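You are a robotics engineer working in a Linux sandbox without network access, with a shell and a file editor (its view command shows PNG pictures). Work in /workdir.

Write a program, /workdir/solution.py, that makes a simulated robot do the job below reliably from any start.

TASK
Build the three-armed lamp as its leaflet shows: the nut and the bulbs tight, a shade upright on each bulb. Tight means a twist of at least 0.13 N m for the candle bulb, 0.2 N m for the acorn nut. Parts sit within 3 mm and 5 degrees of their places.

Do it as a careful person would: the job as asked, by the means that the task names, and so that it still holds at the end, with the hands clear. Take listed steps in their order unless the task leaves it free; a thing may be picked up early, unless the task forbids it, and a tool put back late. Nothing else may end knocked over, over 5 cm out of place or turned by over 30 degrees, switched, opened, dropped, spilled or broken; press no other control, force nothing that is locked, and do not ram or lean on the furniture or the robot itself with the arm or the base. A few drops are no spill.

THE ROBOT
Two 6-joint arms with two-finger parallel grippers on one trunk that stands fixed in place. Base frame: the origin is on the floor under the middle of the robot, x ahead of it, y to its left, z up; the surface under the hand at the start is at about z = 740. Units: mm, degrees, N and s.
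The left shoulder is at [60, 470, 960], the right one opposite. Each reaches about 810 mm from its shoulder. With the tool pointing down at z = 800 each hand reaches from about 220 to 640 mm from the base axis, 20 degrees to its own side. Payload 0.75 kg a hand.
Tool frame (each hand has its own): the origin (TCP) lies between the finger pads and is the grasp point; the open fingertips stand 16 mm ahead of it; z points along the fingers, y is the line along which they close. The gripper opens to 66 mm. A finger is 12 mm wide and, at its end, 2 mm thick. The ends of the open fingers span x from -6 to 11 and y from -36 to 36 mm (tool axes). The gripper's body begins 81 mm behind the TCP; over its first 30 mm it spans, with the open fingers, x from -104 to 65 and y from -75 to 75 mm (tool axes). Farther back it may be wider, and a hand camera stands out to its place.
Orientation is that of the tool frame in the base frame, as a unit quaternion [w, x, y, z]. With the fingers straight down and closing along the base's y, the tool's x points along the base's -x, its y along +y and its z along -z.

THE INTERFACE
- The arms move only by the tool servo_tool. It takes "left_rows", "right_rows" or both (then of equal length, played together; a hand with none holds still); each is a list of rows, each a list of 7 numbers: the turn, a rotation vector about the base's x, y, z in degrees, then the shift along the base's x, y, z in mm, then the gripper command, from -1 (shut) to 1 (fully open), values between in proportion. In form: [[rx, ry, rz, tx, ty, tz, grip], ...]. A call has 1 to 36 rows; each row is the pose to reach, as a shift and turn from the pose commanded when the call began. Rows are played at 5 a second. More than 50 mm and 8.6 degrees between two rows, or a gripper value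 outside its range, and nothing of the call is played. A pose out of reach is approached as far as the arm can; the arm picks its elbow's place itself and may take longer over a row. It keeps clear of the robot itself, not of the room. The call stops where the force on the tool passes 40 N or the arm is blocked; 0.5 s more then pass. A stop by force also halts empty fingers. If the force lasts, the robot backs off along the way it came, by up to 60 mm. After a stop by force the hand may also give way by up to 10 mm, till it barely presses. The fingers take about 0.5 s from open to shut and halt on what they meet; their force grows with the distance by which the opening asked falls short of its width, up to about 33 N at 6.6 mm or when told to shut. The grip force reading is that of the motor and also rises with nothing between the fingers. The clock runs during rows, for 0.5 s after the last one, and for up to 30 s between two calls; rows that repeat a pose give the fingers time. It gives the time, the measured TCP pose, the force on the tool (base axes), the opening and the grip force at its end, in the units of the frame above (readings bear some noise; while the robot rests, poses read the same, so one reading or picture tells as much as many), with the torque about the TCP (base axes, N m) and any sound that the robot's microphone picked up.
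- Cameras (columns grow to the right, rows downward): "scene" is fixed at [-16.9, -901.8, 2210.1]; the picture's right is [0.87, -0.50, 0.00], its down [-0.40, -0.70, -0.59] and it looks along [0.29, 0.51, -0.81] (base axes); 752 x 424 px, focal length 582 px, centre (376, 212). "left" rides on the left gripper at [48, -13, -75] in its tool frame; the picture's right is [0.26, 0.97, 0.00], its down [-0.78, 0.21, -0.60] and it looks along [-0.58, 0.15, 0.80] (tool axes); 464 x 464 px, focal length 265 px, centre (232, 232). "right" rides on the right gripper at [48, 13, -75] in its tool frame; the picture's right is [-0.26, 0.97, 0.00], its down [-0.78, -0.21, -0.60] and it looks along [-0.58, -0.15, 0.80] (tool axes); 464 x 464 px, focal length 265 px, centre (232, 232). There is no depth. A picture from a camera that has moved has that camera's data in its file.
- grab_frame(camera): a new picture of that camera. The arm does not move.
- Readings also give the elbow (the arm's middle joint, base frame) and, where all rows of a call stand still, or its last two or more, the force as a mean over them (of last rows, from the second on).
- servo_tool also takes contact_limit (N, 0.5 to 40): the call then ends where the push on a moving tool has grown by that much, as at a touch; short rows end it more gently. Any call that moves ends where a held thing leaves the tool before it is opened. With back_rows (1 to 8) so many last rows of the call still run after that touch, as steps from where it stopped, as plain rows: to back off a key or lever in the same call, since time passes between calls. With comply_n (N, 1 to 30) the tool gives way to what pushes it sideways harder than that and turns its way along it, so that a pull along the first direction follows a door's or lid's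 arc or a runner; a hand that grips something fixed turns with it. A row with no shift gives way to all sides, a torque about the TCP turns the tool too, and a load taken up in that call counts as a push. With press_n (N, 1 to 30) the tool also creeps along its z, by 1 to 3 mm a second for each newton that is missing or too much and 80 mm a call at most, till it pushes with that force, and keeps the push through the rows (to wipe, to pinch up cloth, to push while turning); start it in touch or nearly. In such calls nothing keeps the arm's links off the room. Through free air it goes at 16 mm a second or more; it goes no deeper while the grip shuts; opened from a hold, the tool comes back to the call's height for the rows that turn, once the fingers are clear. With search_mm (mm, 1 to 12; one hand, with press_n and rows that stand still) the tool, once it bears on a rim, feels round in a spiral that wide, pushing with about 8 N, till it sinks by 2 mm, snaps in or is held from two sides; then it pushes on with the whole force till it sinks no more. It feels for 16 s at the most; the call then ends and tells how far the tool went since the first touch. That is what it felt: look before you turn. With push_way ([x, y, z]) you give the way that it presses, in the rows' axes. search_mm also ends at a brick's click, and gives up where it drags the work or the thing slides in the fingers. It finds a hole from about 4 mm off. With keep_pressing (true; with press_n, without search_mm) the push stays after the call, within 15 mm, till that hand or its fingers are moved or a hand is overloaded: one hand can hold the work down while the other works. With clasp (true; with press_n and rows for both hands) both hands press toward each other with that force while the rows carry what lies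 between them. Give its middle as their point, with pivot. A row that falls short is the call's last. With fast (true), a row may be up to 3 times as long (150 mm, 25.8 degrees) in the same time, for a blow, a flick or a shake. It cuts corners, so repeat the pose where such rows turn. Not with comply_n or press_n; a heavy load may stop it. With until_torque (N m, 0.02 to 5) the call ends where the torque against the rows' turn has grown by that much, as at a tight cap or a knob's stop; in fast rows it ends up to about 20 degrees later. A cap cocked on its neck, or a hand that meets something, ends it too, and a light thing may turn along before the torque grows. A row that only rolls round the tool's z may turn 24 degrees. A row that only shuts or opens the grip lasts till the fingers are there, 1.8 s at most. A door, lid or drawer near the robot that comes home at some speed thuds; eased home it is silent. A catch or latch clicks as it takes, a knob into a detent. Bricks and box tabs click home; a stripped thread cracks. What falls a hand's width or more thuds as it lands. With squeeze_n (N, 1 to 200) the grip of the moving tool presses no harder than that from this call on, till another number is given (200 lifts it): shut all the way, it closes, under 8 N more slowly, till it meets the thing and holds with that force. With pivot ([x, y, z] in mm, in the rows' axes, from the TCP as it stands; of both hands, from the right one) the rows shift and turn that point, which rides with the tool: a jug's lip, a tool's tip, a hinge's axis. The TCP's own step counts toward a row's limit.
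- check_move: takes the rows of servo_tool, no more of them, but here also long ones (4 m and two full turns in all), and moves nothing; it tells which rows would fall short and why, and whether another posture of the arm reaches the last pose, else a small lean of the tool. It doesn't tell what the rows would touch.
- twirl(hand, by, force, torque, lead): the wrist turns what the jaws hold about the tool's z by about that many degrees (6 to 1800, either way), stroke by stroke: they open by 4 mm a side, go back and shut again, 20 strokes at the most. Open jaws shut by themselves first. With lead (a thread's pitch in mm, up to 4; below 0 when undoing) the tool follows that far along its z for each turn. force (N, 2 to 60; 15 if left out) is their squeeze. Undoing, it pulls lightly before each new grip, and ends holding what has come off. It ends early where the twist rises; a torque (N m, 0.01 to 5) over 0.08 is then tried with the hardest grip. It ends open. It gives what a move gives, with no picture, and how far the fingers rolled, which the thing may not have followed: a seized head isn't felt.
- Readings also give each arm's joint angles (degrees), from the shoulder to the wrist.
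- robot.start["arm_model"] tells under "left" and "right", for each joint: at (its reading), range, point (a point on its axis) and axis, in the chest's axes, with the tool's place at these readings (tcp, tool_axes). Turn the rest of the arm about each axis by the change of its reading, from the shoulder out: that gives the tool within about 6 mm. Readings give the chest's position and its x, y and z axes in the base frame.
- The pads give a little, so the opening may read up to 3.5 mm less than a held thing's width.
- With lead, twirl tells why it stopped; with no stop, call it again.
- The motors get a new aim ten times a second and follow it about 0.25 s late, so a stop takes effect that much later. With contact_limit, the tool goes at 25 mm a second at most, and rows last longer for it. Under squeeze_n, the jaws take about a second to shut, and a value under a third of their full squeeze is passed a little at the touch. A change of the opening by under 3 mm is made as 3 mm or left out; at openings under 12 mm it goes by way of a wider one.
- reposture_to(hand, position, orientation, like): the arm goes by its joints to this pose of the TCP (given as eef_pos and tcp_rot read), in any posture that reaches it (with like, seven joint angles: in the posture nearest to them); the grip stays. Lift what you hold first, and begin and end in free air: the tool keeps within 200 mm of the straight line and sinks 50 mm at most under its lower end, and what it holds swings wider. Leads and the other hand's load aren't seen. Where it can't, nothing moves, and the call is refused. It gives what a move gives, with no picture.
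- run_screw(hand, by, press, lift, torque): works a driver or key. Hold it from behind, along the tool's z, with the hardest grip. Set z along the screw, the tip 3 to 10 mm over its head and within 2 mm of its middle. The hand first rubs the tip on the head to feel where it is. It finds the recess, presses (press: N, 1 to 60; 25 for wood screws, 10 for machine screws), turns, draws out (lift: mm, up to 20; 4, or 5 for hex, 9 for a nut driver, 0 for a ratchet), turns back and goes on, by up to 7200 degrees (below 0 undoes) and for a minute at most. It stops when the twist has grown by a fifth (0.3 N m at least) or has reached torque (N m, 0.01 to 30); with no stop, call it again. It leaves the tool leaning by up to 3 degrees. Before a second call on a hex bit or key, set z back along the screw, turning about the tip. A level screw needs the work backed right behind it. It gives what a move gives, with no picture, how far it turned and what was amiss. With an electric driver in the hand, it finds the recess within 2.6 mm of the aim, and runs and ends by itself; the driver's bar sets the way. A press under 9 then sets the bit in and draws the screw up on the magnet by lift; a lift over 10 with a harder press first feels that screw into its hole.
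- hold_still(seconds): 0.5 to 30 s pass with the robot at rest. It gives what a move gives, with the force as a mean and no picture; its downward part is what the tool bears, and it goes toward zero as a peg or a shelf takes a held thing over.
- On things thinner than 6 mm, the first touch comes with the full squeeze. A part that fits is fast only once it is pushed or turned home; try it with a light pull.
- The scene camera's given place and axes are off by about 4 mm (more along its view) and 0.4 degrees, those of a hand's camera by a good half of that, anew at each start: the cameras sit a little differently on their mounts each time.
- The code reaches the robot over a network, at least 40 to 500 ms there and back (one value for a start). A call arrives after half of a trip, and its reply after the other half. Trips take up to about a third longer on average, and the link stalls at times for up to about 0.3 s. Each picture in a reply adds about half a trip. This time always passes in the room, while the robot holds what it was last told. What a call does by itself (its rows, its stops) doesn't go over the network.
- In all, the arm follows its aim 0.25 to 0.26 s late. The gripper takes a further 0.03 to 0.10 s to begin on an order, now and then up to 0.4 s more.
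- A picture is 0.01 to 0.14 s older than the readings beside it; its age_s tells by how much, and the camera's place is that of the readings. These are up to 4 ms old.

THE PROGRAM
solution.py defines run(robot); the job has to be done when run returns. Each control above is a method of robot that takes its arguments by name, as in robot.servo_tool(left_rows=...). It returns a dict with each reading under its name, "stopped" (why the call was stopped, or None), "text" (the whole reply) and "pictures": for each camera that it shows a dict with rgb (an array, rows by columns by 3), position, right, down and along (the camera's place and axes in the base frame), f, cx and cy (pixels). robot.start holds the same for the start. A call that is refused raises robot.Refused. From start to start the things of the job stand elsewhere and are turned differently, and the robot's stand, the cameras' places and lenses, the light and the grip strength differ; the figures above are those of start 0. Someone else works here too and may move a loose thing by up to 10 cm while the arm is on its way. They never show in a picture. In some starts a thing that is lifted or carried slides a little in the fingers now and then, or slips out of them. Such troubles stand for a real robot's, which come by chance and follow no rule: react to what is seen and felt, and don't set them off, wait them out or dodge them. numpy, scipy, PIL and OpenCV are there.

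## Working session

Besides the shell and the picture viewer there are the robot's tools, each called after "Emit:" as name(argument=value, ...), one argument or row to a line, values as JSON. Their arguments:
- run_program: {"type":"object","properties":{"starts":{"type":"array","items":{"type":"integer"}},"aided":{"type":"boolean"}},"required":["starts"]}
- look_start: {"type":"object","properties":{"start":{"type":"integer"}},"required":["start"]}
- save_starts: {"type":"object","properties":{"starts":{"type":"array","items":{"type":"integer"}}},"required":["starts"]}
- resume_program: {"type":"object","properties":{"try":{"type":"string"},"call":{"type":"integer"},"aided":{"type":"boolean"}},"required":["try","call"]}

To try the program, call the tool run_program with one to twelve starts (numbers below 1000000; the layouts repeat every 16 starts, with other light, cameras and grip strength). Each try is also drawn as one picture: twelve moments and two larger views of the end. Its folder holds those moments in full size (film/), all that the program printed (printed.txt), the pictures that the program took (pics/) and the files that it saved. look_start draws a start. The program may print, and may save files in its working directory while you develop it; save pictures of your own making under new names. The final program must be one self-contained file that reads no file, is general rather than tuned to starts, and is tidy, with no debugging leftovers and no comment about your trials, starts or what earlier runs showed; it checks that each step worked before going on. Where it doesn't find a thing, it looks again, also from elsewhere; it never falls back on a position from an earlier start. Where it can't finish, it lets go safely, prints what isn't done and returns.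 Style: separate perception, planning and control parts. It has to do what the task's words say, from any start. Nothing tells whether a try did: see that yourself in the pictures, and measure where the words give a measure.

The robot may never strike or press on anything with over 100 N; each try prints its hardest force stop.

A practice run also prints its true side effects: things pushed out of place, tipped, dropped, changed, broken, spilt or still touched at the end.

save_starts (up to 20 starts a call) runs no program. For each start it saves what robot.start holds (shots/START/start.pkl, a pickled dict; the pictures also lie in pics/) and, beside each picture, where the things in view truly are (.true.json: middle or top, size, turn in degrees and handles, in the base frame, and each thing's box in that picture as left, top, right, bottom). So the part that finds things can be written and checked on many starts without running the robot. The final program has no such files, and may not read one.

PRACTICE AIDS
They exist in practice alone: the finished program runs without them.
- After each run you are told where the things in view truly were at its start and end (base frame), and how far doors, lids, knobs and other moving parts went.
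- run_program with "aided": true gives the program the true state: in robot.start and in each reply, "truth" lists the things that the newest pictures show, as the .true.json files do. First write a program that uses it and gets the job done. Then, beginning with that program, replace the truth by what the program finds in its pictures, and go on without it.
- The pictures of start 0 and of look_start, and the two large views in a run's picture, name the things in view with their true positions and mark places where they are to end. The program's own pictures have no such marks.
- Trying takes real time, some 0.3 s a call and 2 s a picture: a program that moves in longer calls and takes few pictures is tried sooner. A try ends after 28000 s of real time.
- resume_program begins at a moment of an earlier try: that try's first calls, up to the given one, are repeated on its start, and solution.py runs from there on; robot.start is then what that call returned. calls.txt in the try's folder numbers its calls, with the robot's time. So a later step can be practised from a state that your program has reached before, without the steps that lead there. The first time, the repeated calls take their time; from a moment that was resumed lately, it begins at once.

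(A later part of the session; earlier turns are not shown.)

```bash
cd /workdir && cat src/m_control.py src/p_cell.py src/q_looking.py
```

```text
# ======================================================================================
# Control: one arm
# ======================================================================================

class Mishap(Exception):
    """A step did not go as planned; the job looks again and retries."""


class Arm:
    """Moves one arm. A joint follows its command only once its friction is taken up; `slack` tracks that."""

    FRICTION = np.array([0.28, 0.58, 0.42, 0.12, 0.08, 0.2])
    STIFFNESS = np.array([1.2, 4.6, 3.9, 1.05, 2.0, 0.5])  # N m per degree

    def __init__(self, robot, hand):
        self.robot, self.hand = robot, hand
        self.kinematics = Kinematics(hand)
        self.camera = Camera(hand, self.kinematics)
        self.joints = self.opening = self.reply = None
        self.load = self.source = None  # what the hand holds, posed in the tool, and as it lay before
        self.grip, self.slack = 1.0, np.zeros(6)
        self.read(robot.start)
        self.aim, self.pinned = self.joints, False

    def read(self, reply):
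        w, x, y, z = reply[self.hand + "_tcp_rot"]
        told = pose(reply[self.hand + "_eef_pos"], Rotation.from_quat([x, y, z, w]).as_matrix())
        coarse = np.delete(reply[self.hand + "_joint angles"], 2)
        J = self.kinematics.jacobian(coarse, true=False)
        self.joints = coarse + np.linalg.solve(J.T @ J + np.eye(6), J.T @ difference(told, self.kinematics.tool(coarse, False)))
        self.opening, self.reply = reply[self.hand + "_grip_width"], reply

    @property
    def tool(self):
        return self.kinematics.tool(self.joints)

    @property
    def carried(self):
        return Thing(self.load.shape, self.tool @ self.load.T)

    @property
    def command(self):
        return self.joints + self.slack

    @property
    def body(self):
        return arm_body(self.kinematics, self.joints, self.opening) + ([self.carried] if self.load else [])

    def rows(self, commands, origin):
        """Rows that step the joints' aim as these commands step from the origin."""
        aims = self.aim + np.vstack([origin, commands]) - origin
        told, self.aim = self.kinematics.tool(aims, true=False), aims[-1]
        return [[*map(float, step), self.grip] for step in difference(told[1:], told[0])]

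    def account(self, commands, reply):
        """Take in a reply: the new readings, and how much of the joints' friction is taken up."""
        before, self.slack = self.joints, np.zeros(6)
        self.read(reply)
        if reply["stopped"] or "out of reach" in reply["text"]:
            self.aim, self.pinned = self.joints, False
            return reply["stopped"] or "out of reach"
        if len(commands) > 3:
            for command in commands:
                before = np.clip(before, command - self.FRICTION, command + self.FRICTION)
            self.slack = commands[-1] - before
        else:
            moved, lag = self.joints - before, np.clip(commands[-1] - self.joints, -self.FRICTION, self.FRICTION)
            self.slack = np.where(np.abs(moved) > 0.13, np.sign(moved) * self.FRICTION, lag)
        return None

    def play(self, commands, **options):
        """Send joint commands as rows; returns why the arm stopped early, if it did."""
        line = np.vstack([self.command, *commands])
        for k in range(0, len(commands), 36):
            piece = line[k + 1:k + 37]
            stopped = self.account(piece, self.robot.servo_tool(**{self.hand + "_rows": self.rows(piece, line[k])}, **options))
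            if stopped:
                return stopped
        return None

    def paced(self, dense, pace):
        """Commands along a line of joint angles, one for each row: easing in and out, and leading by the friction."""
        told = self.kinematics.tool(dense, true=False)
        steps = difference(told[1:], told[:-1])
        cost = np.maximum.reduce([norm(steps[:, :3]) / 7.0, norm(steps[:, 3:]) / 36, np.abs(np.diff(dense, axis=0)).max(1) / 10])
        along = np.concatenate([[0], np.cumsum(cost / pace + 1e-9)])
        weights = np.concatenate([[0.5], np.ones(int(along[-1])), [0.6, 0.25]])
        marks = np.concatenate([[0], np.cumsum(weights)]) / weights.sum() * along[-1]
        joints = np.stack([np.interp(marks, along, joint) for joint in dense.T], 1)
        lead, commands = self.slack, []
        for before, after in zip(joints, joints[1:]):
            lead = np.clip(lead + 7 * (after - before), -self.FRICTION, self.FRICTION)
            commands.append(after + lead)
        return commands

    def follow(self, waypoints, pace=1.0):
        """Go through free air along joint waypoints."""
        self.pin()
        commands = [command for a, b in zip([self.joints, *waypoints], waypoints)
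                    for command in self.paced(np.linspace(a, b, 40), pace)]
        stopped = self.play(commands + commands[-1:])
        if stopped and (stopped != "out of reach" or travel(self.joints, waypoints[-1]) > 60):
            raise Mishap(f"the {self.hand} arm was stopped on its way: {stopped}")
        self.rest(waypoints[-1])

    def rest(self, goal):
        """Wait while the arm is still catching up with its goal."""
        for _ in range(4):
            before = self.joints
            if travel(before, goal) < 12:
                return
            self.play([self.command])
            if travel(before, self.joints) < 1.5:
                return

    def slide(self, goal, pace=0.4, **options):
        """Take the tool straight to a pose; returns why it stopped early, if it did."""
        start = self.tool
        dense = self.kinematics.solve(nudged(start, np.linspace(0, 1, 20)[:, None] * difference(goal, start)))
        if not np.abs(np.diff(dense, axis=0)).max() < 20:
            raise Mishap(f"the {self.hand} arm cannot go straight there")
        commands = self.paced(dense, pace)
        return self.play(commands + commands[-1:], **options)

    def glide(self, goal, pace=0.4):
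        """Slide where nothing should be in the way."""
        stopped = self.slide(goal, pace)
        if stopped and stopped != "out of reach":
            raise Mishap(f"the {self.hand} arm was stopped: {stopped}")

    def settle(self, goal, point=np.zeros(3), tolerance=(1.0, 1.0, 1.0), tries=7):
        """Creep up to a pose until a point of the tool is within tolerance: in turn, sideways and in height."""
        target, centre = self.kinematics.solve(goal), pose(point)
        if np.isnan(target).any():
            raise Mishap(f"the {self.hand} arm cannot reach that far")
        for k in range(tries + 1):
            error = difference(goal @ centre, self.tool @ centre)
            miss = np.max(np.array([norm(error[:3]), norm(error[3:5]), abs(error[5])]) / tolerance)
            if miss < 1 + 0.08 * k or k == tries:
                return miss
            step = target - self.joints
            lead = np.where(np.abs(step) < 0.08, self.slack, np.sign(step) * self.FRICTION)
            self.play([self.joints + 0.9 * step + self.slack + 0.8 * (lead - self.slack)])

    def haul(self, tools, force):
        """Pull what the fingers hold along tool poses, leading the soft joints by what that force bends them."""
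        path = self.kinematics.solve(tools)
        leads = [np.degrees(self.kinematics.jacobian(joints)[3:].T @ force) / 1000 / self.STIFFNESS for joints in path]
        commands = [*np.linspace(self.command, path[0] + leads[0], 6)[1:], *(path + leads), *[path[-1] + leads[-1]] * 3]
        if self.play(commands):
            return
        self.slack = commands[-1] - self.joints
        self.play(np.linspace(self.command, self.joints, 5)[1:])

    def open_to(self, opening):
        self.grip = float(np.clip(opening / 33 - 1, -1, 1))
        if abs(opening - self.opening) > 2:
            self.play([self.command] * 2)

    def shut(self, force):
        self.grip = -1.0
        self.play([self.command] * 6, squeeze_n=force)

    def press(self, force, rows=5, **options):
        """Creep down until the tool pushes with that force."""
        self.play([self.command] * rows, press_n=force, push_way=[0, 0, -1], **options)
        self.aim, self.pinned, self.slack = self.joints, False, np.zeros(6)

    def pin(self):
        """In free air, tell the robot its aim outright after a stop or a press has changed it."""
        if self.pinned:
            return
        told = self.kinematics.tool(self.command, true=False)
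        x, y, z, w = Rotation.from_matrix(rot(told)).as_quat().tolist()
        self.read(self.robot.reposture_to(hand=self.hand, position=pos(told).tolist(), orientation=[w, x, y, z],
                                          like=np.insert(self.joints, 2, 0).tolist()))
        self.aim, self.pinned = self.command, True

    @property
    def rolled(self):
        """The wrist's roll, counted the way that threads tighten."""
        return self.joints[5] * self.kinematics.signs[5]

    @property
    def twist(self):
        """The torque that resists a tightening roll, with the wrist's friction in it."""
        return -dot(np.array(self.reply[self.hand + "_torque"]), axis_z(self.tool))

    def roll(self, by, step=22.0, **options):
        """Turn the wrist's last joint alone; returns why it stopped early, if it did."""
        slack, end = self.slack, self.command + np.eye(6)[5] * by * self.kinematics.signs[5]
        stopped = self.play([*np.linspace(self.command, end, int(np.ceil(abs(by) / step)) + 1)[1:], end], **options)
        if not stopped:
            self.slack = np.append(slack[:5], self.slack[5])
        return stopped

    def picture(self):
        data = self.robot.grab_frame(camera=self.hand)["pictures"][self.hand]
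        return Picture(self.camera, data, self.joints, self.opening)


# ======================================================================================
# Control: two arms among the things on the table
# ======================================================================================

PARKED = np.array([20, -25, 125, 0, 70, 0.0])
UNSEEN = Thing(Shape("unseen", [box(DARK, (150, 900), (-750, 750), (TABLE_Z, TABLE_Z + 120))], gap=400.0), pose())


class Cell:
    """The two arms, and what is known of the things on the table."""

    def __init__(self, robot):
        self.arms = [Arm(robot, hand) for hand in HANDS]
        self.calibration = Calibration({arm.hand: arm.camera for arm in self.arms})
        self.backdrop, self.things = None, []
        self.wary = True  # something may be on the table that is not among the things
        self.spots = []  # places where something may have changed
        self.tried = []  # tool poses at which a grip was tried

    @property
    def table(self):
        return self.backdrop.table if self.backdrop else None

    def other(self, arm):
        return self.arms[arm is self.arms[0]]

    def besides(self, *things):
        return [thing for thing in self.things if thing not in things]

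    def space(self, arm, extra=()):
        things = self.things + self.other(arm).body + [UNSEEN] * self.wary + list(extra)
        return Space(arm.kinematics, things, arm.opening, arm.load, self.table)

    def go(self, arm, goal, *further):
        """Move an arm to joint angles round everything; the other arm makes room for these and the further ones."""
        other, goals = self.other(arm), np.array([goal, *further])
        if np.isnan(goal).any():
            raise Mishap(f"the {arm.hand} arm cannot reach that far")
        against, alone = (Space(arm.kinematics, things, arm.opening, arm.load).clearance(goals) for things in (other.body, []))
        if (against < alone).any() and not other.load:
            self.park(other)
        path = self.space(arm).path(arm.joints, goal)
        if path is None and not other.load:
            self.park(other)
            path = self.space(arm).path(arm.joints, goal)
        if path is None:
            raise Mishap(f"no way was found for the {arm.hand} arm")
        arm.follow(path, 0.6 if arm.load else 1.0)

    def park(self, arm):
        goal = np.append(PARKED[:5], np.clip(arm.joints[5], -90, 90))
        path = self.space(arm).path(arm.joints, goal) if travel(arm.joints, goal) > 40 else None
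        if path:
            arm.follow(path)

    def view(self, arm, points, eyes=(), ahead=(), subject=None, distance=150.0, lowest=12.0):
        """Take an empty hand to where its camera sees the points, from another side than these eyes did.

        It keeps clear of the other arm, also at its joint angles `ahead`. Returns whether there is such a place.
        """
        other = self.other(arm)
        arm.open_to(OPEN)
        space = self.space(arm, [thing for joints in ahead for thing in arm_body(other.kinematics, joints, OPEN)])
        screens = self.besides(subject) + arm_body(other.kinematics, other.joints, other.opening)
        for goal in viewpoints(arm.camera, space, arm.joints, np.reshape(points, (-1, 3)), screens, eyes, distance, lowest)[:3]:
            path = self.space(arm).path(arm.joints, goal)
            if path:
                arm.follow(path)
                return True
        return False

    def snap(self, arm):
        picture = arm.picture()
        if self.calibration.grain:
            self.calibration.register(picture)
        return picture

    def screens(self, *things):
        """What may hide these things: the other things and the hands."""
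        return self.besides(*things) + [thing for arm in self.arms for thing in arm.body]

    def refit(self, thing, pictures, slack, reaches=(6, 4, 2, 2)):
        """Bring a thing's pose up to date from fresh pictures; returns whether they show it there."""
        fit = fit_pose(thing, pictures, self.screens(thing), slack, reaches)
        seen = rated(thing.shape, fit, pictures, self.screens(thing))
        note("refit", thing.shape.name, difference(fit.T, thing.T), fit.shares, fit.counts, "q", seen.quality, pictures=pictures, things=[seen])
        if seen.quality > 0.3:
            thing.move_to(fit.T)
        return seen.quality > 0.3

    def lose(self, thing):
        """Forget where a loose part is, and look for it before going on."""
        self.spots.append(thing.middle)
        self.things, self.wary = self.besides(thing), True
        return Mishap(f"the {thing.shape.name} is not where it should be")


# ======================================================================================
# Skills: looking over the table
# ======================================================================================

SURVEY = np.array([[35, 15, 83, 35, 81, 14], [42, 5, 99, 14, 68, 74], [38, 33, 63, -23, 49, 156],
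                   [5, 42, 47, 31, 77, 157], [-19, 32, 58, 27, 81, 147], [-29, 32, 76, 67, 86, 45],
                   [40, -18, 120, -19, 90, -47], [8, -26, 138, -21, 69, -84]], float)


def survey(cell):
    """Pictures of the whole table from both hands; the first ones also calibrate the arms."""
    pictures = []
    for joints, arm in itertools.product(SURVEY, cell.arms):
        arm.open_to(OPEN)
        if Space(arm.kinematics, cell.things, OPEN).clearance(joints[None])[0] > 20:
            cell.go(arm, joints)
            pictures.append(cell.snap(arm))
    if cell.backdrop is None:
        cell.calibration.solve(pictures)
        cell.backdrop = Backdrop(pictures)
        cell.things = [cell.backdrop.leaflet]
        note("calibration", cell.calibration.values.round(1))
    return pictures


def look_at(cell, spot, count):
    """Pictures of a spot from several sides, by the nearer hand."""
    arm = min(cell.arms, key=lambda arm: norm(arm.kinematics.shoulder - spot))
    if norm(pos(cell.other(arm).tool) - spot) < 330:
        cell.park(cell.other(arm))
    pictures = []
    for _ in range(count):
        if cell.view(arm, spot, [pos(picture.T) for picture in pictures], distance=230, lowest=35):
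            pictures.append(cell.snap(arm))
    note("look at", spot, len(pictures))
    return pictures


def recheck(cell, pictures):
    """Update the things that the pictures show, and forget the loose parts that have gone."""
    mounted = [rider for thing in cell.things for rider in thing.family[1:]]
    for thing in cell.besides(*mounted):
        others, views = cell.besides(thing), best_views(thing, pictures)
        if thing.shape is LEAFLET or sum(len(Sighting(thing, view, others).points) > 25 for view in views) < 2:
            continue
        seen = verify(thing, pictures, others)
        note("recheck", thing.shape.name, thing.middle, seen.middle - thing.middle, "q", seen.quality)
        if seen.quality < 0.45 and thing.shape is COLUMN:
            others = cell.besides(*thing.family)
            seen = (find(COLUMN, 1, Votes(pictures, cell.backdrop, others), pictures, others) + [seen])[0]
        if seen.quality > 0.45:
            turns = pose(R=about(Z, np.arange(0, 360, STANDING.get(thing.shape, 360))))
            thing.move_to(min(seen.T @ turns, key=lambda T: norm(difference(T, thing.T)[:3])))
        elif thing.shape not in STANDING:
            cell.lose(thing)


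def search(cell, pictures):
    """Find the missing things in the pictures, looking closer at what is doubtful; returns whether all are there."""
    settled, visited = cell.things, []
    for _ in range(4):
        cell.things = take_stock(pictures, cell.backdrop, settled)
        note("stock", [(t.shape.name, t.middle.round().tolist(), round(float(t.quality), 2)) for t in cell.things if t not in settled])
        short = [k for k, group in enumerate(STOCK) if lacking(group, cell.things)]
        spots = [thing.middle for thing in cell.things if not is_sure(thing)]
        if short:
            spots = cell.spots + Votes(pictures, cell.backdrop, cell.things).leftovers(len(visited) + 2) + spots
        count = len(visited)
        for spot in spots:
            if len(visited) < count + 3 and all(norm(spot - other) > 60 for other in visited):
                visited.append(spot)
                pictures = pictures + look_at(cell, spot, 3)
        if len(visited) == count:
            break
        later = [shape for group in STOCK[min(short, default=9) + 1:] for shape in group]
        settled = [thing for thing in cell.things if thing in settled or is_sure(thing) and thing.shape not in later]
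    for thing in cell.things:
        thing.quality = 1.0
    return not any(lacking(group, cell.things) for group in STOCK)


def look_again(cell):
    """Bring the things up to date: first round the spots where something happened, then everywhere."""
    cell.wary = True
    spots, cell.spots = cell.spots, []
    pictures = []
    for k, spot in enumerate(spots):
        if all(norm(spot - other) > 60 for other in spots[:k]):
            pictures += look_at(cell, spot, 4)
    recheck(cell, pictures)
    if not pictures or not search(cell, pictures):
        pictures = survey(cell)
        recheck(cell, pictures)
        search(cell, pictures)
    cell.wary, cell.spots = False, []
```

```bash
cd /workdir && cat src/r_handling.py src/s_mounting.py
```

```text
# ======================================================================================
# Skills: taking, passing on and putting down
# ======================================================================================

SQUEEZE = {COLUMN: 200, ARM: 200, COVER: 25, NUT: 25, SLEEVE: 14, BULB: 14, SHADE: 10}
PIVOTS = [nudged(pose(), np.array(step, float)) for step in
          ([0, 14, 0, 0, 0, 0], [0, -14, 0, 0, 0, 0], [10, 0, 0, 0, 0, 0], [-10, 0, 0, 0, 0, 0], [0, 30, 0, 0, 0, 0],
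           [0, -30, 0, 0, 0, 0], [0, 0, 0, 0, 0, 7], [0, 0, 0, 7, 0, 0], [0, 0, 0, -7, 0, 0])]


def withdraw(arm, opening):
    arm.open_to(opening)
    arm.load = None
    arm.glide(arm.tool @ pose(-Z * STAND_OFF))


def shut_on(arm, tool, width, force):
    """From the stand-off, bring the fingers round something that wide and shut them."""
    arm.open_to(opening_for(width))
    entry = tool @ pose(-Z * 24)
    arm.glide(entry)
    arm.settle(entry, tolerance=(2.0, 2.0, 3.0), tries=3)
    arm.glide(tool @ pose(-Z * 2), 0.25)
    miss = arm.settle(tool, tolerance=(1.5, 1.4, 1.2))
    note("   around", miss, difference(arm.tool, tool))
    if miss < 3:
        arm.shut(force)
    note("   shut", difference(arm.tool, tool), "width", width, arm.opening)
    if not max(width - 5.5, 2.5) < arm.opening < width + 3.5:
        withdraw(arm, opening_for(width))
        raise Mishap(f"the {arm.hand} hand did not get its grip")


def take(arm, thing, T, grasp, width):
    """Shut the hand on a thing that is at T by the arm's own readings."""
    shut_on(arm, T @ grasp, width, SQUEEZE[thing.shape])
    in_hand = inverse(arm.tool) @ T
    arm.load, arm.source = Thing(thing.shape, shifted(in_hand, -Y * (in_hand @ grasp)[1, 3])), thing


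def grip(cell, arm, thing, grasp, width):
    """Take hold of a thing where it stands, after a close look at it."""
    arm.open_to(OPEN)
    cell.go(arm, *arm.kinematics.solve(np.array([stand_off(thing.T @ grasp), thing.T @ grasp])))
    cell.spots = [thing.middle]
    picture = cell.snap(arm)
    if not cell.refit(thing, [picture], (2, 2, 3, 2, 2, 0.7)):
        raise Mishap(f"the {thing.shape.name} is not where it was")
    cell.tried.append(thing.T @ grasp)
    take(arm, thing, arm.tool @ inverse(picture.tool) @ thing.T, grasp, width)
    cell.things.remove(thing)


def let_go(cell, arm):
    """Open the hand and draw it back; returns what it held, among the things again."""
    thing = arm.source
    thing.move_to(arm.carried.T)
    cell.things.append(thing)
    cell.spots = [thing.middle]
    withdraw(arm, opening_for(arm.opening))
    return thing


def measure_load(cell, arm):
    """Fit the pose of an arm's load in its hand to a picture from each hand; returns the pictures."""
    pictures = [cell.snap(arm), cell.snap(cell.other(arm))]
    carriers, shape = [pictures[0].tool] * 2, arm.load.shape
    screens = cell.things + arm_body(arm.kinematics, arm.joints, arm.opening)[:3]
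    fit = fit_pose(arm.load, pictures, screens, (6, 4), carriers=carriers)
    if fit.share < 0.6:
        starts = [fit.T] + [pivot @ arm.load.T for pivot in PIVOTS]
        fit = best_fit(shape, starts, pictures, screens, (8, 5), carriers)
    note("   load", shape.name, difference(fit.T, arm.load.T), fit.shares, fit.counts, pictures=pictures, things=[Thing(shape, carriers[0] @ fit.T)])
    if fit.share < 0.3:
        raise Mishap(f"the {shape.name} does not sit in the hand as it should")
    arm.load.T = fit.T
    return pictures


def hand_over(cell, giver, wanted):
    """Pass the giver's load to the other hand, in one of the wanted grasps; returns whether that is fit for mounting."""
    taker, shape = cell.other(giver), giver.load.shape
    plan = next(hand_overs(giver, taker, cell.things, cell.table, wanted), None)
    if plan is None:
        raise Mishap(f"no way was found to pass the {shape.name} to the {taker.hand} hand")
    joints, grasp, width, mounts = plan
    note("hand over", shape.name, "to", taker.hand, pos(giver.kinematics.tool(joints)), width, mounts)
    cell.go(giver, joints)
    points = apply(giver.carried.T, shape.points[:6])
    cell.view(taker, points, [pos(giver.camera.place(giver.joints))], distance=170, lowest=-30)
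    measure_load(cell, giver)
    cell.go(taker, taker.kinematics.solve(giver.carried.T @ grasp @ pose(-Z * STAND_OFF)))
    own, seen = measure_load(cell, giver)
    take(taker, giver.source, taker.tool @ inverse(seen.tool) @ own.tool @ giver.load.T, grasp, width)
    withdraw(giver, opening_for(giver.opening, 24))
    cell.park(giver)
    return mounts


def fetch(cell, parts, goals, rise, mounting):
    """Pick the handiest of some like parts up so that an arm can put it at one of the goals.

    Returns that arm and goal; None if none of the parts can be taken.
    """
    shape, grasps = parts[0].shape, grasps_of(parts[0].shape)
    placings = {arm: placing_scores(arm.kinematics, shape, goals, cell.besides(*parts), rise, mounting) for arm in cell.arms}
    plans = [(*plan_pick(cell.arms, part, cell.besides(part), placings, cell.tried), part) for part in parts]
    score, arm, grasp, width, part = max(plans, key=lambda plan: plan[0])
    if arm is None:
        return None
    note("fetch", shape.name, part.middle, arm.hand, "scores", np.array([p[0] for p in plans]), "width", width, "lean", angle_between(axis_z(part.T @ grasp), -Z), "tilt", angle_between(axis_z(grasp), -Z), np.array([p.max() for p in placings.values()]))
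    grip(cell, arm, part, grasp, width)
    arm.glide(shifted(arm.tool, Z * LIFT))
    suited = grasps.mounts[grasps.widths == width].any() or not mounting
    for _ in range(3):
        goal = plan_place(arm, arm.opening, goals, cell.things, rise) if suited else None
        if goal is not None:
            return arm, goal
        wanted = placings[cell.other(arm)]
        if np.isinf(wanted).all():
            wanted = np.where(grasps.mounts & ~grasps.mounts.all(), -np.inf, 0)
        suited = hand_over(cell, arm, wanted + grasps.merits) or not mounting
        arm = cell.other(arm)
    raise Mishap(f"no way was found to put the {shape.name} in its place")


def put_down(cell, arm, goal):
    """Set the load gently on the table, and see where it has come to rest."""
    cell.go(arm, *arm.kinematics.solve(shifted(goal, np.outer([LIFT, 0], Z)) @ inverse(arm.load.T)))
    arm.glide(shifted(goal, Z * 7) @ inverse(arm.load.T), 0.3)
    arm.settle(shifted(goal, Z * 3) @ inverse(arm.load.T), tolerance=(2.0, 4.0, 1.5))
    arm.press(2, 3)
    thing = let_go(cell, arm)
    arm.open_to(OPEN)
    if not cell.refit(thing, [cell.snap(arm)], (3, 3, 6, 5, 5, 1), (9, 6, 4, 2, 2)):
        raise cell.lose(thing)


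def haul(cell, column, site):
    """Slide the heavy column towards its site, and see where it has got to."""
    plan = plan_haul(cell.arms, column, cell.besides(column), site)
    if plan is None:
        raise Mishap("no grasp was found to slide the column")
    arm, grasp, width, poses = plan
    note("haul", arm.hand, width, pos(poses[0]), pos(poses[-1]), "site", pos(site), difference(site, column.T))
    cell.park(cell.other(arm))
    grip(cell, arm, column, grasp, width)
    arm.haul(poses @ inverse(poses[0]) @ arm.tool, unit(pos(poses[-1]) - pos(poses[0])) * 11 + Z * 6)
    let_go(cell, arm)
    column.move_to(pose([*pos(column.T)[:2], site[2, 3]], about(Z, azimuth(column.T[:3, 0]))))
    arm.open_to(OPEN)
    pictures = [cell.snap(arm)]
    for viewer in (cell.other(arm), arm):
        if cell.view(viewer, column.middle, [pos(picture.T) for picture in pictures], subject=column, distance=190):
            pictures.append(cell.snap(viewer))
    seen = verify(column, pictures, cell.besides(column))
    note("hauled", difference(seen.T, column.T), "to site", difference(site, seen.T), seen.quality, pictures=pictures, things=[seen])
    if seen.quality < 0.45:
        raise Mishap("the column is not where it was slid to")
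    column.move_to(seen.T)


# ======================================================================================
# Skills: seating a part, and screwing it tight
# ======================================================================================

ANCHOR_SLACK = (0.7, 0.7, 2, 2, 2, 1)
FULL_TWIST = 0.28  # N m: well over what the nut and the bulbs need


def line_up(cell, arm, step, anchor, seat):
    """Hold the load just over its seat, judged from pictures of both; returns the seat by the arm's readings."""
    viewer, hover = cell.other(arm), Z * (step.depth + 5)
    seated = anchor.T @ seat @ inverse(arm.load.T)
    ahead = arm.kinematics.solve(np.array([shifted(seated, hover + Z * 17), shifted(seated, hover / 2), seated, stand_off(seated)]))
    cell.go(arm, *ahead)
    cell.spots = [pos(anchor.T @ seat)]
    points = pos(anchor.T @ seat) + np.outer(step.depth + np.array([-12, 1, 10, 22, 35]), Z)
    eyes, watching = [pos(arm.camera.place(arm.joints))], False
    for _ in range(6):
        if not watching:
            if not cell.view(viewer, points, eyes, ahead, anchor):
                cell.park(viewer)
            eyes.append(pos(viewer.camera.place(viewer.joints)))
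        pictures = measure_load(cell, arm)
        watching = cell.refit(anchor, pictures, ANCHOR_SLACK)
        if not watching and len(eyes) > 2:
            raise Mishap(f"the {anchor.shape.name} is not where it was")
        if watching:
            target = arm.tool @ inverse(pictures[0].tool) @ anchor.T @ seat
            error = misfit(step.shape, arm.carried.T, shifted(target, hover))
            note("   lined", error)
            if (np.abs(error) < (1.8, 1.3, 4)).all():
                return target
            goal = shifted(target, hover) @ inverse(arm.load.T)
            arm.glide(shifted(goal, Z * 2), 0.25)
            arm.settle(goal, pos(arm.load.T), (1.0, 0.8, 2.0))
    raise Mishap(f"the {step.shape.name} could not be lined up")


def lower(cell, arm, step, anchor, seat, target):
    """Take the lined-up load down and press it home; returns whether the pictures show it seated."""
    def tool_at(height):
        return shifted(target, Z * height) @ inverse(arm.load.T)

    if step.force:
        arm.settle(tool_at(step.depth + 4), pos(arm.load.T), (1.0, 0.6, 2.0), 3)
        arm.slide(tool_at(max(step.depth - 3, 0)), 0.12)
        arm.press(step.force, int(step.depth / 2.5) + 5)
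        note("   pressed", misfit(step.shape, arm.carried.T, target))
        if misfit(step.shape, arm.carried.T, target)[2] > 3:
            arm.press(step.force, int(step.depth / 2.5) + 5, search_mm=3)
            note("   searched", misfit(step.shape, arm.carried.T, target))
    else:
        arm.slide(tool_at(step.depth / 2), 0.2)
        arm.slide(tool_at(4), 0.12)
        arm.settle(tool_at(1), tolerance=(2.0, 1.5, 2.0), tries=4)
    pictures = measure_load(cell, arm)
    error = misfit(step.shape, pictures[0].tool @ arm.load.T, anchor.T @ seat)
    note("   lowered", error)
    return bool((np.abs(error) < ((6, 3, 3) if step.force else (9, 7, 7))).all())


def inspect(cell, part, seat, pictures):
    """Whether the pictures show a part at its seat."""
    found = cell.refit(part, pictures, (3, 3))
    note("   inspect", misfit(part.shape, part.T, seat))
    return found and bool((np.abs(misfit(part.shape, part.T, seat)) < (5, 3.5, 3)).all())


def mount(cell, arm, step, anchor, seat):
    """Put an arm's load at its seat in the anchor, and let it go there."""
    for _ in range(3):
        target = line_up(cell, arm, step, anchor, seat)
        if lower(cell, arm, step, anchor, seat, target):
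            break
        arm.glide(shifted(arm.tool, Z * (step.depth + 15 - misfit(step.shape, arm.carried.T, target)[2])), 0.25)
    else:
        raise Mishap(f"the {step.shape.name} does not go into its place")
    part = let_go(cell, arm)
    arm.open_to(OPEN)
    pictures = [cell.snap(hand) for hand in cell.arms]
    cell.refit(anchor, pictures, ANCHOR_SLACK, (4, 2, 2))
    part.move_to(pose(pos(anchor.T @ seat), turn_onto(axis_z(part.T), axis_z(anchor.T)) @ rot(part.T)))
    if not inspect(cell, part, anchor.T @ seat, pictures):
        raise Mishap(f"the {step.shape.name} did not stay in its place")
    anchor.riders.append(part)


def wind_back(arm):
    """Roll the open hand back for a new stroke; returns the twist that the wrist's friction alone shows."""
    arm.pin()
    arm.roll(WOUND_BACK - 6 - arm.rolled)
    arm.roll(6, 3)
    return arm.twist


def stroke(arm, thread, idle):
    """Roll on till the wrist's end or till the thread is tight; returns the highest twist that it bore."""
    peak, end = 0.0, -WOUND_BACK
    while arm.rolled < end - 10:
        if not arm.roll(min(end - arm.rolled, 160), 8, until_torque=0.08) and arm.twist - idle < 0.12:
            continue
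        twists = []
        while len(twists) < 25 and arm.rolled < end + 8:
            if arm.roll(2, 1):
                raise Mishap(f"the {arm.hand} hand was stopped as it turned")
            twists.append(arm.twist - idle)
            peak = max(peak, twists[-1])
            slipping = len(twists) > 8 and max(twists[-8:]) < max(twists[:-8]) + 0.01
            if peak > FULL_TWIST or slipping and peak > 0.1 or len(twists) > 5 and peak < 0.08:
                break
        note("   twists", np.array(twists), "idle", idle, "rolled", arm.rolled)
        if peak > 0.1:
            break
    return peak


def tighten(cell, part, thread, seat):
    """Screw a part down to its seat from above, stroke by stroke, till it bears the full twist."""
    plan = plan_thread_grip(cell.arms, pos(part.T) + Z * thread.height, cell.things)
    if plan is None:
        raise Mishap(f"the {part.shape.name} cannot be reached from above")
    arm, tool, wait = plan
    viewer = cell.other(arm)
    ahead = arm.kinematics.solve(tool @ pose(R=about(Z, np.arange(0, 330, 40))))
    arm.open_to(OPEN)
    cell.go(arm, wait, *ahead)
    cell.spots = [part.middle]
    if not cell.view(viewer, part.middle + np.outer([-8, 0, 8], Z), [pos(arm.camera.place(arm.joints))], ahead, part, 170):
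        cell.park(viewer)
    pictures = [cell.snap(arm), cell.snap(viewer)]
    if not cell.refit(part, pictures, (2, 3)):
        raise Mishap(f"the {part.shape.name} is not on its thread")
    left = max(part.T[2, 3] - seat[2, 3], 0)
    foot = arm.tool @ inverse(pictures[0].tool) @ pose([*pos(part.T)[:2], seat[2, 3]], rot(tool))
    note("tighten", part.shape.name, arm.hand, "left", left, misfit(part.shape, part.T, seat))
    shut_on(arm, shifted(foot, Z * (thread.height + left)), thread.width, 200)
    firm = 0
    for _ in range(int(thread.length / thread.pitch * 1.2) + 6):
        arm.open_to(opening_for(thread.width))
        idle = wind_back(arm)
        arm.settle(shifted(foot, Z * (thread.height + left)), tolerance=(1.5, 1.3, 1.5), tries=4)
        arm.shut(200)
        if arm.opening < thread.width - 7:
            raise Mishap(f"the {part.shape.name} is not on its thread")
        twist = stroke(arm, thread, idle)
        left = max(left - thread.pitch * (arm.rolled - WOUND_BACK) / 360, 0)
        firm += twist > 1.2 * thread.twist
        note("   stroke", twist, "idle", idle, "left", left, "w", arm.opening)
        if twist > FULL_TWIST or firm == 2:
            break
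    withdraw(arm, OPEN)
    part.move_to(pose(pos(seat), turn_onto(axis_z(part.T), axis_z(seat)) @ rot(part.T)))
    if not inspect(cell, part, seat, [cell.snap(arm), cell.snap(viewer)]) or not firm:
        raise Mishap(f"the {part.shape.name} did not come tight on its seat")
```

```bash
cd /workdir && cat src/t_job.py dev/h.py dev/c.py dev/ck.py dev/dv.py
```

```text
# ======================================================================================
# The job
# ======================================================================================

class Job:
    """Works through the leaflet; what comes next always follows from what is on the lamp."""

    def __init__(self, robot):
        self.cell = Cell(robot)
        self.site = None  # where the column is to stand
        self.tight = []  # the parts that have been screwed tight
        self.upset = True  # the hands and the things have to be seen to before going on

    @property
    def column(self):
        for thing in self.cell.things:
            if thing.shape is COLUMN:
                return thing
        raise Mishap("the column was not found")

    @property
    def loose(self):
        lamp = self.column.family
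        return [thing for thing in self.cell.things if thing.shape not in STANDING and thing not in lamp]

    def places_for(self, part):
        site = self.column.T if self.site is None else self.site
        return spare_places(part, self.cell.besides(part), self.cell.table, self.column.T, site)

    def move_aside(self, parts):
        """Carry the first of these parts that can be taken to a free place; returns whether there was one."""
        for part in parts:
            places = self.places_for(part)
            plan = fetch(self.cell, [part], places, LIFT, False) if len(places) else None
            if plan:
                put_down(self.cell, *plan)
                return True
        return False

    def stand_column(self):
        """One move towards having the column in reach with room round it; returns whether one was needed."""
        column, loose = self.column, self.loose
        if self.site is None:
            self.site = choose_site(column, self.cell.besides(column, *loose), loose, self.cell.table)
        if self.site is None:
            raise Mishap("no place was found to build the lamp")
        there = norm(pos(column.T) - pos(self.site)) < 25 and thread_reach(column.T) < FARTHEST_THREAD
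        site = column.T if there else self.site
        if self.move_aside([part for part in loose if in_the_way(part, column.T, site)]):
            return True
        if not there:
            haul(self.cell, column, site)
        return not there

    def add_part(self, step):
        """Fetch one part of a step, and put it at one of that step's free seats."""
        cell, seats = self.cell, step.free_seats(self.column)
        parts = [part for part in self.loose if part.shape is step.shape]
        if not parts:
            raise Mishap(f"no {step.shape.name} was found")
        goals = np.array([anchor.T @ seat for anchor, seat in seats])
        goals = np.vstack([goals, goals @ SLEEVE_FLIP]) if step.shape is SLEEVE else goals
        plan = fetch(cell, parts, goals, step.depth + 22, True)
        if plan is None:
            near = [other for other in self.loose if 0 < norm(other.middle - parts[0].middle) < other.shape.radius + 90]
            if not self.move_aside(sorted(near, key=lambda other: norm(other.middle - parts[0].middle))):
                raise Mishap(f"no grasp was found for the {step.shape.name}")
            return
        arm, goal = plan
        if axis_z(goal)[2] < 0:
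            goal, arm.load.T = goal @ SLEEVE_FLIP, arm.load.T @ SLEEVE_FLIP
        anchor, _ = min(seats, key=lambda pair: norm(pos(pair[0].T @ pair[1]) - pos(goal)))
        mount(cell, arm, step, anchor, inverse(anchor.T) @ goal)

    def next_move(self):
        """Do the next thing that the lamp lacks; returns whether it lacked any."""
        column = self.column
        if not column.riders and self.stand_column():
            return True
        for step in STEPS:
            for anchor, part in [(anchor, part) for anchor in column.family for part in anchor.riders]:
                if part.shape is step.shape and step.thread and part not in self.tight:
                    anchor.riders.remove(part)
                    tighten(self.cell, part, step.thread, anchor.T @ step.seats[0] @ pose(-Z * step.thread.length))
                    anchor.riders.append(part)
                    self.tight.append(part)
                    return True
            if step.free_seats(column):
                self.add_part(step)
                return True
        return False

    def count_in(self):
        """Count the loose parts as mounted that were found sitting at a free seat."""
        for step in STEPS:
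            for (anchor, seat), part in itertools.product(step.free_seats(self.column), self.loose):
                turned, sideways, higher = misfit(step.shape, part.T, anchor.T @ seat)
                lowest = -3 - (step.thread.length if step.thread else 0)
                if part.shape is step.shape and turned < 5 and sideways < 3.5 and lowest < higher < 3:
                    anchor.riders.append(part)

    def free_hands(self):
        """After a mishap: back both hands off, and put down what they still hold."""
        cell = self.cell
        for arm in cell.arms:
            if arm.load and arm.load.shape is COLUMN:
                let_go(cell, arm)
            elif arm.load:
                arm.shut(SQUEEZE[arm.load.shape])
                if arm.opening < 2.5:
                    cell.spots = [np.append(pos(arm.tool)[:2], TABLE_Z + 20)]
                    arm.load = None
            if not arm.load:
                arm.open_to(opening_for(arm.opening))
            if cell.space(arm).clearance(arm.joints[None])[0] < 8:
                arm.slide(shifted(arm.tool, Z * LIFT) if arm.load else arm.tool @ pose(-Z * 40))
        for arm in cell.arms:
            if arm.load:
                for lying in (arm.source, arm.carried):
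                    goal = plan_place(arm, arm.opening, self.places_for(lying), cell.things, LIFT)
                    if goal is not None:
                        spots = cell.spots
                        put_down(cell, arm, goal)
                        cell.spots += spots
                        break
                else:
                    raise Mishap(f"no place was found to put the {arm.load.shape.name} down")

    def undone(self):
        """What the lamp still lacks, in words."""
        lamp = [part for thing in self.cell.things if thing.shape is COLUMN for part in thing.family]
        wants = []
        for step in STEPS:
            total = sum(group.get(step.shape, 0) for group in STOCK)
            done = sum(part.shape is step.shape and (not step.thread or part in self.tight) for part in lamp)
            if done < total:
                wants.append(f"{total - done} x {step.shape.name}")
        return wants

    def work(self, refused):
        """Go on until the lamp is whole, or until the mishaps show that it will not be."""
        in_a_row = mishaps = 0
        while in_a_row < 6 and mishaps < 30:
            try:
                if self.upset:
                    self.free_hands()
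                    look_again(self.cell)
                    self.count_in()
                    self.upset = False
                mark(self)
                if not self.next_move():
                    break
                in_a_row = 0
            except (Mishap, refused) as mishap:
                print(f"Trying again: {mishap}")
                note("MISHAP", mishap, trace=True)
                self.upset, in_a_row, mishaps = True, in_a_row + 1, mishaps + 1


def run(robot):
    job = Job(robot)
    job.work(robot.Refused)
    for arm in job.cell.arms:
        job.cell.park(arm)
    wants = job.undone()
    print("Not done: " + ", ".join(wants) if wants else "The lamp is built.")


# ---------------- dev harness
import pickle,time,os,sys,traceback,types,resource
np.set_printoptions(precision=2,suppress=True,linewidth=220)
cv2.setNumThreads(1)
SH={s.name:s for s in (LEAFLET,COLUMN,SHADE,ARM_RACK,BULB_RACK,SLEEVE_BOARD,ARM,COVER,BULB,SLEEVE,NUT,HOLDER_ON_PAN)}
LOG=open('log.txt','w');CALLS=[];SPY=[None];SHOTS=[];NSHOT=[0]
def log(*a):
    s=SPY[0];print(f'{s.n:4d}' if s else '',*[round(float(x),2) if isinstance(x,(float,np.floating)) else x for x in a],file=LOG,flush=True)
class Spy:
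    def __init__(s,r,n=0):s.r=r;s.n=n;s.start=r.start;s.Refused=r.Refused;s.last=r.start;s.truth=None;SPY[0]=s
    def __getattr__(s,k):
        f=getattr(s.r,k)
        def g(**kw):
            s.n+=1;o=f(**kw)
            if k!='grab_frame' and k!='check_move':s.last=o
            if o.get('truth'):s.truth=o['truth']
            CALLS.append((s.n,k,{a:(np.array(b,np.float32) if 'rows' in a else b) for a,b in kw.items()},{a:b for a,b in o.items() if a not in('pictures','text')}))
            opts={a:b for a,b in kw.items() if 'rows' not in a};snd=[v for a,v in o.items() if 'sound' in a and v]
            if k=='servo_tool' and (o.get('stopped') or 'out of reach' in o['text'] or snd or 'search_mm' in kw):log('      call',opts,'|',o.get('stopped'),snd,'|',brief(o))
            return o
        return g
def brief(o):
    return ' / '.join(l for l in o['text'].split('\n') if not l.startswith(('left_','right_','chest','clock')))[:300]
MOD=sys.modules['sol']=types.ModuleType('sol')
for _k,_v in list(globals().items()):
    if isinstance(_v,type) and _v.__module__==__name__:_v.__module__='sol';setattr(MOD,_k,_v)
class Pk(pickle.Pickler):
    def persistent_id(s,o):
        if isinstance(o,Shape) and o.name in SH:return o.name
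        if isinstance(o,Spy):return 'robot'
        if isinstance(o,Grain):
            if not os.path.exists('grain.pkl'):pickle.dump((o.cell,o.values,o.weights),open('grain.pkl','wb'))
            return 'grain'
def mark(job):
    s=SPY[0]
    with open(f'{s.n}.ck','wb') as f:Pk(f).dump(job)
    log('---- mark clock',s.last['clock'],'cpu',int(time.process_time()),'mem',resource.getrusage(0).ru_maxrss//1024)
    if STOP(job):raise KeyboardInterrupt
def restore(path,spy):
    class U(pickle.Unpickler):
        def persistent_load(s,k):return spy if k=='robot' else Grain(*pickle.load(open(os.path.dirname(path)+'/grain.pkl','rb'))) if k=='grain' else SH[k]
    return U(open(path,'rb')).load()
def overlay(p,things,size=300,focus=None,radius=None,label=''):
    focus=things[0].middle if focus is None else focus;radius=radius or max(things[0].shape.radius,35)
    c,d=p.project(np.array(focus));h=np.clip(radius/max(d,20)*p.focal*1.15,15,232);s=size/2/h;c=np.clip(c,h,464-h)
    M=np.array([[s,0,size/2-s*c[0]],[0,s,size/2-s*c[1]]]);im=cv2.warpAffine(p.rgb,M,(size,size),flags=cv2.INTER_CUBIC)
    for t in things:
        S=Sighting(t,p,[o for o in things if o is not t])
        if len(S.points)<2:continue
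        S.search(t.T,2);r=S.residuals(t.T)[0];ok=(abs(r)<1)&(S.strength>0.4)
        for (u,v),k in zip(p.project(apply(t.T,S.points))[0]*s+M[:,2],ok):cv2.circle(im,(int(u*8),int(v*8)),6,(0,255,0) if k else (255,0,0),-1,cv2.LINE_AA,3)
    im=cv2.rotate(im,cv2.ROTATE_180) if rot(p.T)[2,1]>0 else im
    cv2.putText(im,label,(2,12),0,0.45,(255,255,0));os.makedirs('ov',exist_ok=True);NSHOT[0]+=1
    cv2.imwrite(f'ov/{SPY[0].n if SPY[0] else 0:04d}_{NSHOT[0]:03d}.jpg',im[...,::-1])
def note(*a,pictures=(),things=(),trace=False):
    if a:log(*a)
    if trace:log('      at',' < '.join(f'{f.name}' for f in traceback.extract_tb(sys.exc_info()[2])[::-1]))
    for p in pictures:overlay(p,things,label=f'{SPY[0].n if SPY[0] else 0} {str(a[0]).strip()} {p.camera.hand}')
def of(c,shape):return [t for t in c.things if t.shape is shape]
STOP=lambda job:False
RESUME=None
_run,_Job=run,Job
def run(robot):
    global Job
    spy=Spy(robot,RESUME[1] if RESUME else 0)
    try:
        if RESUME:
            job=restore(f'/workdir/runs/{RESUME[0]}/{RESUME[1]}.ck',spy);Job=lambda r:job
        _run(spy)
    except KeyboardInterrupt:print('stopped')
    except Exception:log(traceback.format_exc());print(traceback.format_exc()[-500:])
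    log('END clock',spy.last['clock'],'cpu',int(time.process_time()))
    pickle.dump(CALLS,open('calls.pkl','wb'))
STOP=lambda job:True
import os;os.chdir('/tmp')
exec(open('/workdir/lib.py').read()+open('/workdir/dev/h.py').read())
import sys;sys.path.insert(0,'/workdir')
from lib import *
import lib,pickle,time
from scipy.spatial import cKDTree
np.set_printoptions(precision=2,suppress=True,linewidth=170)
def load(run):
    L=pickle.load(open(f'/workdir/runs/{run}/log.pkl','rb'));Ts,vals=pickle.load(open(f'/workdir/runs/{run}/cal.pkl','rb'))
    cams={h:Camera(h,Kinematics(h)) for h in HANDS};c=Calibration(cams);c.values=vals;c._adopt()
    P=[Picture(cams[l['hand']],l['pic'],l['q'],l.get('opening',66)) for l in L]
    for p,T in zip(P,Ts):p.T=T
    return L,P
def plane(p,T,x0,x1,z0,z1,s=4,grid=10):
    xs=np.arange(x0,x1,1/s);zs=np.arange(z1,z0,-1/s);xx,zz=np.meshgrid(xs,zs)
    uv=p.project(apply(T,np.stack([xx,0*xx,zz],-1).reshape(-1,3)))[0].reshape(*xx.shape,2).astype(np.float32)
    im=cv2.remap(p.rgb,uv[...,0],uv[...,1],cv2.INTER_CUBIC)
    for x in range(int(np.ceil(x0/grid))*grid,int(x1),grid):
        im[::4,int((x-x0)*s)]=(0,255,255);cv2.putText(im,str(x),(int((x-x0)*s)-6,10),0,0.35,(0,255,0))
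    for z in range(int(np.floor(z1/grid))*grid,int(z0),-grid):
        im[int((z1-z)*s),::4]=(0,255,255);cv2.putText(im,str(z),(0,int((z1-z)*s)+4),0,0.35,(0,255,0))
    return im
def facing(p,c):
    d=unit((np.array(c)-pos(p.T))*[1,1,0]);return pose(c,frame(Z,d))
def sheet(ims,cols,out='/workdir/v/a.png'):
    h=max(i.shape[0] for i in ims);w=max(i.shape[1] for i in ims);W=np.zeros((((len(ims)+cols-1)//cols)*h,cols*w,3),np.uint8)
    for k,i in enumerate(ims):W[(k//cols)*h:(k//cols)*h+i.shape[0],(k%cols)*w:(k%cols)*w+i.shape[1]]=i
    cv2.imwrite(out,W[...,::-1])
def overlay(p,things,size=400,focus=None,radius=None,others=(),label=''):
    focus=things[0].middle if focus is None else focus;radius=radius or things[0].shape.radius
    c,d=p.project(np.array(focus));h=np.clip(radius/max(d,20)*p.focal*1.1,15,232);s=-size/2/h
    M=np.array([[s,0,size/2-s*c[0]],[0,s,size/2-s*c[1]]]);im=cv2.warpAffine(p.rgb,M,(size,size),flags=cv2.INTER_CUBIC)
    for t in things:
        S=Sighting(t,p,[o for o in [*things,*others] if o is not t])
        if len(S.points)<2:continue
        S.search(t.T,2);r=S.residuals(t.T)[0];ok=(abs(r)<1)&(S.strength>0.4)
        for (u,v),k in zip(p.project(apply(t.T,S.points))[0]*s+M[:,2],ok):cv2.circle(im,(int(u*8),int(v*8)),9,(0,255,0) if k else (255,0,0),-1,cv2.LINE_AA,3)
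    cv2.putText(im,label,(2,12),0,0.45,(255,255,0))
    return im
def fit_shape(make,par,insts,reaches=(5,3,2,1.5,1.5),sig=3.0,fixed=()):
    """insts: list of [T, pictures, slack6]"""
    names=[k for k in par if k not in fixed];p0=dict(par);n=len(names)
    for reach in reaches:
        sh=make(**par);var=[make(**{**par,k:par[k]+0.01}) for k in names];N=n+6*len(insts)
        rows=[]
        for a,(T,pics,slack) in enumerate(insts):
            for p in pics:
                S=Sighting(Thing(sh,T),p)
                if len(S.points)<6:continue
                S.search(T,reach);r,gr,pts=S.residuals(T);J=np.zeros((len(r),N))
                J[:,n+6*a:n+6*a+6]=np.einsum('ni,nij->nj',gr,motion_jacobian(pts-pos(T)))
                eye=apply(inverse(T),pos(p.T)[None])[0];gap=max(1.5,4.5*norm(eye-sh.middle)/p.focal)
                for k,v in enumerate(var):
                    q=v.edges(eye,gap)[0];d,i=cKDTree(q).query(S.points);dv=(q[i]-S.points)*(d<0.1)[:,None]/0.01
                    J[:,k]=dot(gr,dv@rot(T).T)
                rows.append((J,r,S.strength))
        J,r,st=(np.concatenate(x) for x in zip(*rows));x=np.zeros(N)
        pw=np.r_[np.full(n,sig**-2.),np.concatenate([np.array(i[2],float)**-2 for i in insts])]
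        off=np.r_[[par[k]-p0[k] for k in names],np.zeros(N-n)]
        for it in range(6):
            e=r+J@x;w=st/((reach/3.5)**2+e**2)/4;H=J.T@(J*w[:,None])+np.diag(pw);x=x-np.linalg.solve(H,J.T@(w*e)+pw*(x+off))
        for k,name in enumerate(names):par[name]+=x[k]
        for a,i in enumerate(insts):i[0]=nudged(i[0],x[n+6*a:n+6*a+6])
    sd=np.sqrt(np.diag(np.linalg.inv(H)))
    print(', '.join(f'{k}={par[k]:.2f}({s:.2f})' for k,s in zip(names,sd)),'inl',round(float(np.mean((abs(e)<1)*st)),2))
    for i in insts:print('  ',pos(i[0]),turn_vector(rot(i[0])))
    return make(**par)
import inspect
defs=lambda f:{k:float(v.default) for k,v in inspect.signature(f).parameters.items()}
def near_pics(P,c,dmax=230,n=12):
    o=[(norm(pos(p.T)-c),i) for i,p in enumerate(P) if p.sees(np.array([c],float),40)[1][0] and norm(pos(p.T)-c)<dmax]
    return [i for d,i in sorted(o)[:n]]
def truth_of(n):
    import json,glob
    out=[]
    for f in glob.glob(f'/workdir/shots/{n%16}/pics/*.true.json')+glob.glob(f'/workdir/runs/006_start{n%16}/pics/*.true.json')+glob.glob(f'/workdir/runs/007_start{n%16}/pics/*.true.json'):
        for t in json.load(open(f))['things']:
            if not any(t['name']==o['name'] and norm(np.subtract(t['centre'],o['centre']))<15 for o in out):out.append(t)
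    return out
PAL=np.array([[255,200,0],[0,0,255],[255,255,255],[255,0,0],[140,90,40],[0,90,0]],np.float32)
def classview(p):
    im=np.clip(p.classes.transpose(1,2,0)/255@PAL,0,255).astype(np.uint8);im[p.fingers]//=3;return im
def plan_map(things,table=None,s=0.55,label='',extra=()):
    W,H=int(1150*s),int(640*s);im=np.full((H,W,3),60,np.uint8)
    px=lambda p:np.stack([(620-p[...,1])*s,(800-p[...,0])*s],-1).astype(np.int32)
    if table is not None:cv2.fillConvexPoly(im,cv2.convexHull(px(table.hull.points)),(70,70,120))
    for y in(470,-470):cv2.circle(im,tuple(map(int,px(np.array([60,y])))),int(555*s),(0,130,0),1)
    for x in range(200,800,100):cv2.line(im,(0,int((800-x)*s)),(8,int((800-x)*s)),(255,255,0));cv2.putText(im,str(x),(10,int((800-x)*s)+4),0,0.3,(255,255,0))
    for t in sorted(things,key=lambda t:t.middle[2]):
        for q,m in zip(px(apply(t.T,t.shape.points)),t.shape.materials):cv2.circle(im,tuple(map(int,q)),2 if t.shape.radius>75 and t.shape is not ARM else 1,tuple(map(float,PAL[m])),-1)
    for t in extra:
        for q in px(apply(t.T,t.shape.points)):cv2.circle(im,tuple(map(int,q)),0,(0,255,255),-1)
    cv2.putText(im,label,(2,12),0,0.45,(255,255,0));return im
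```

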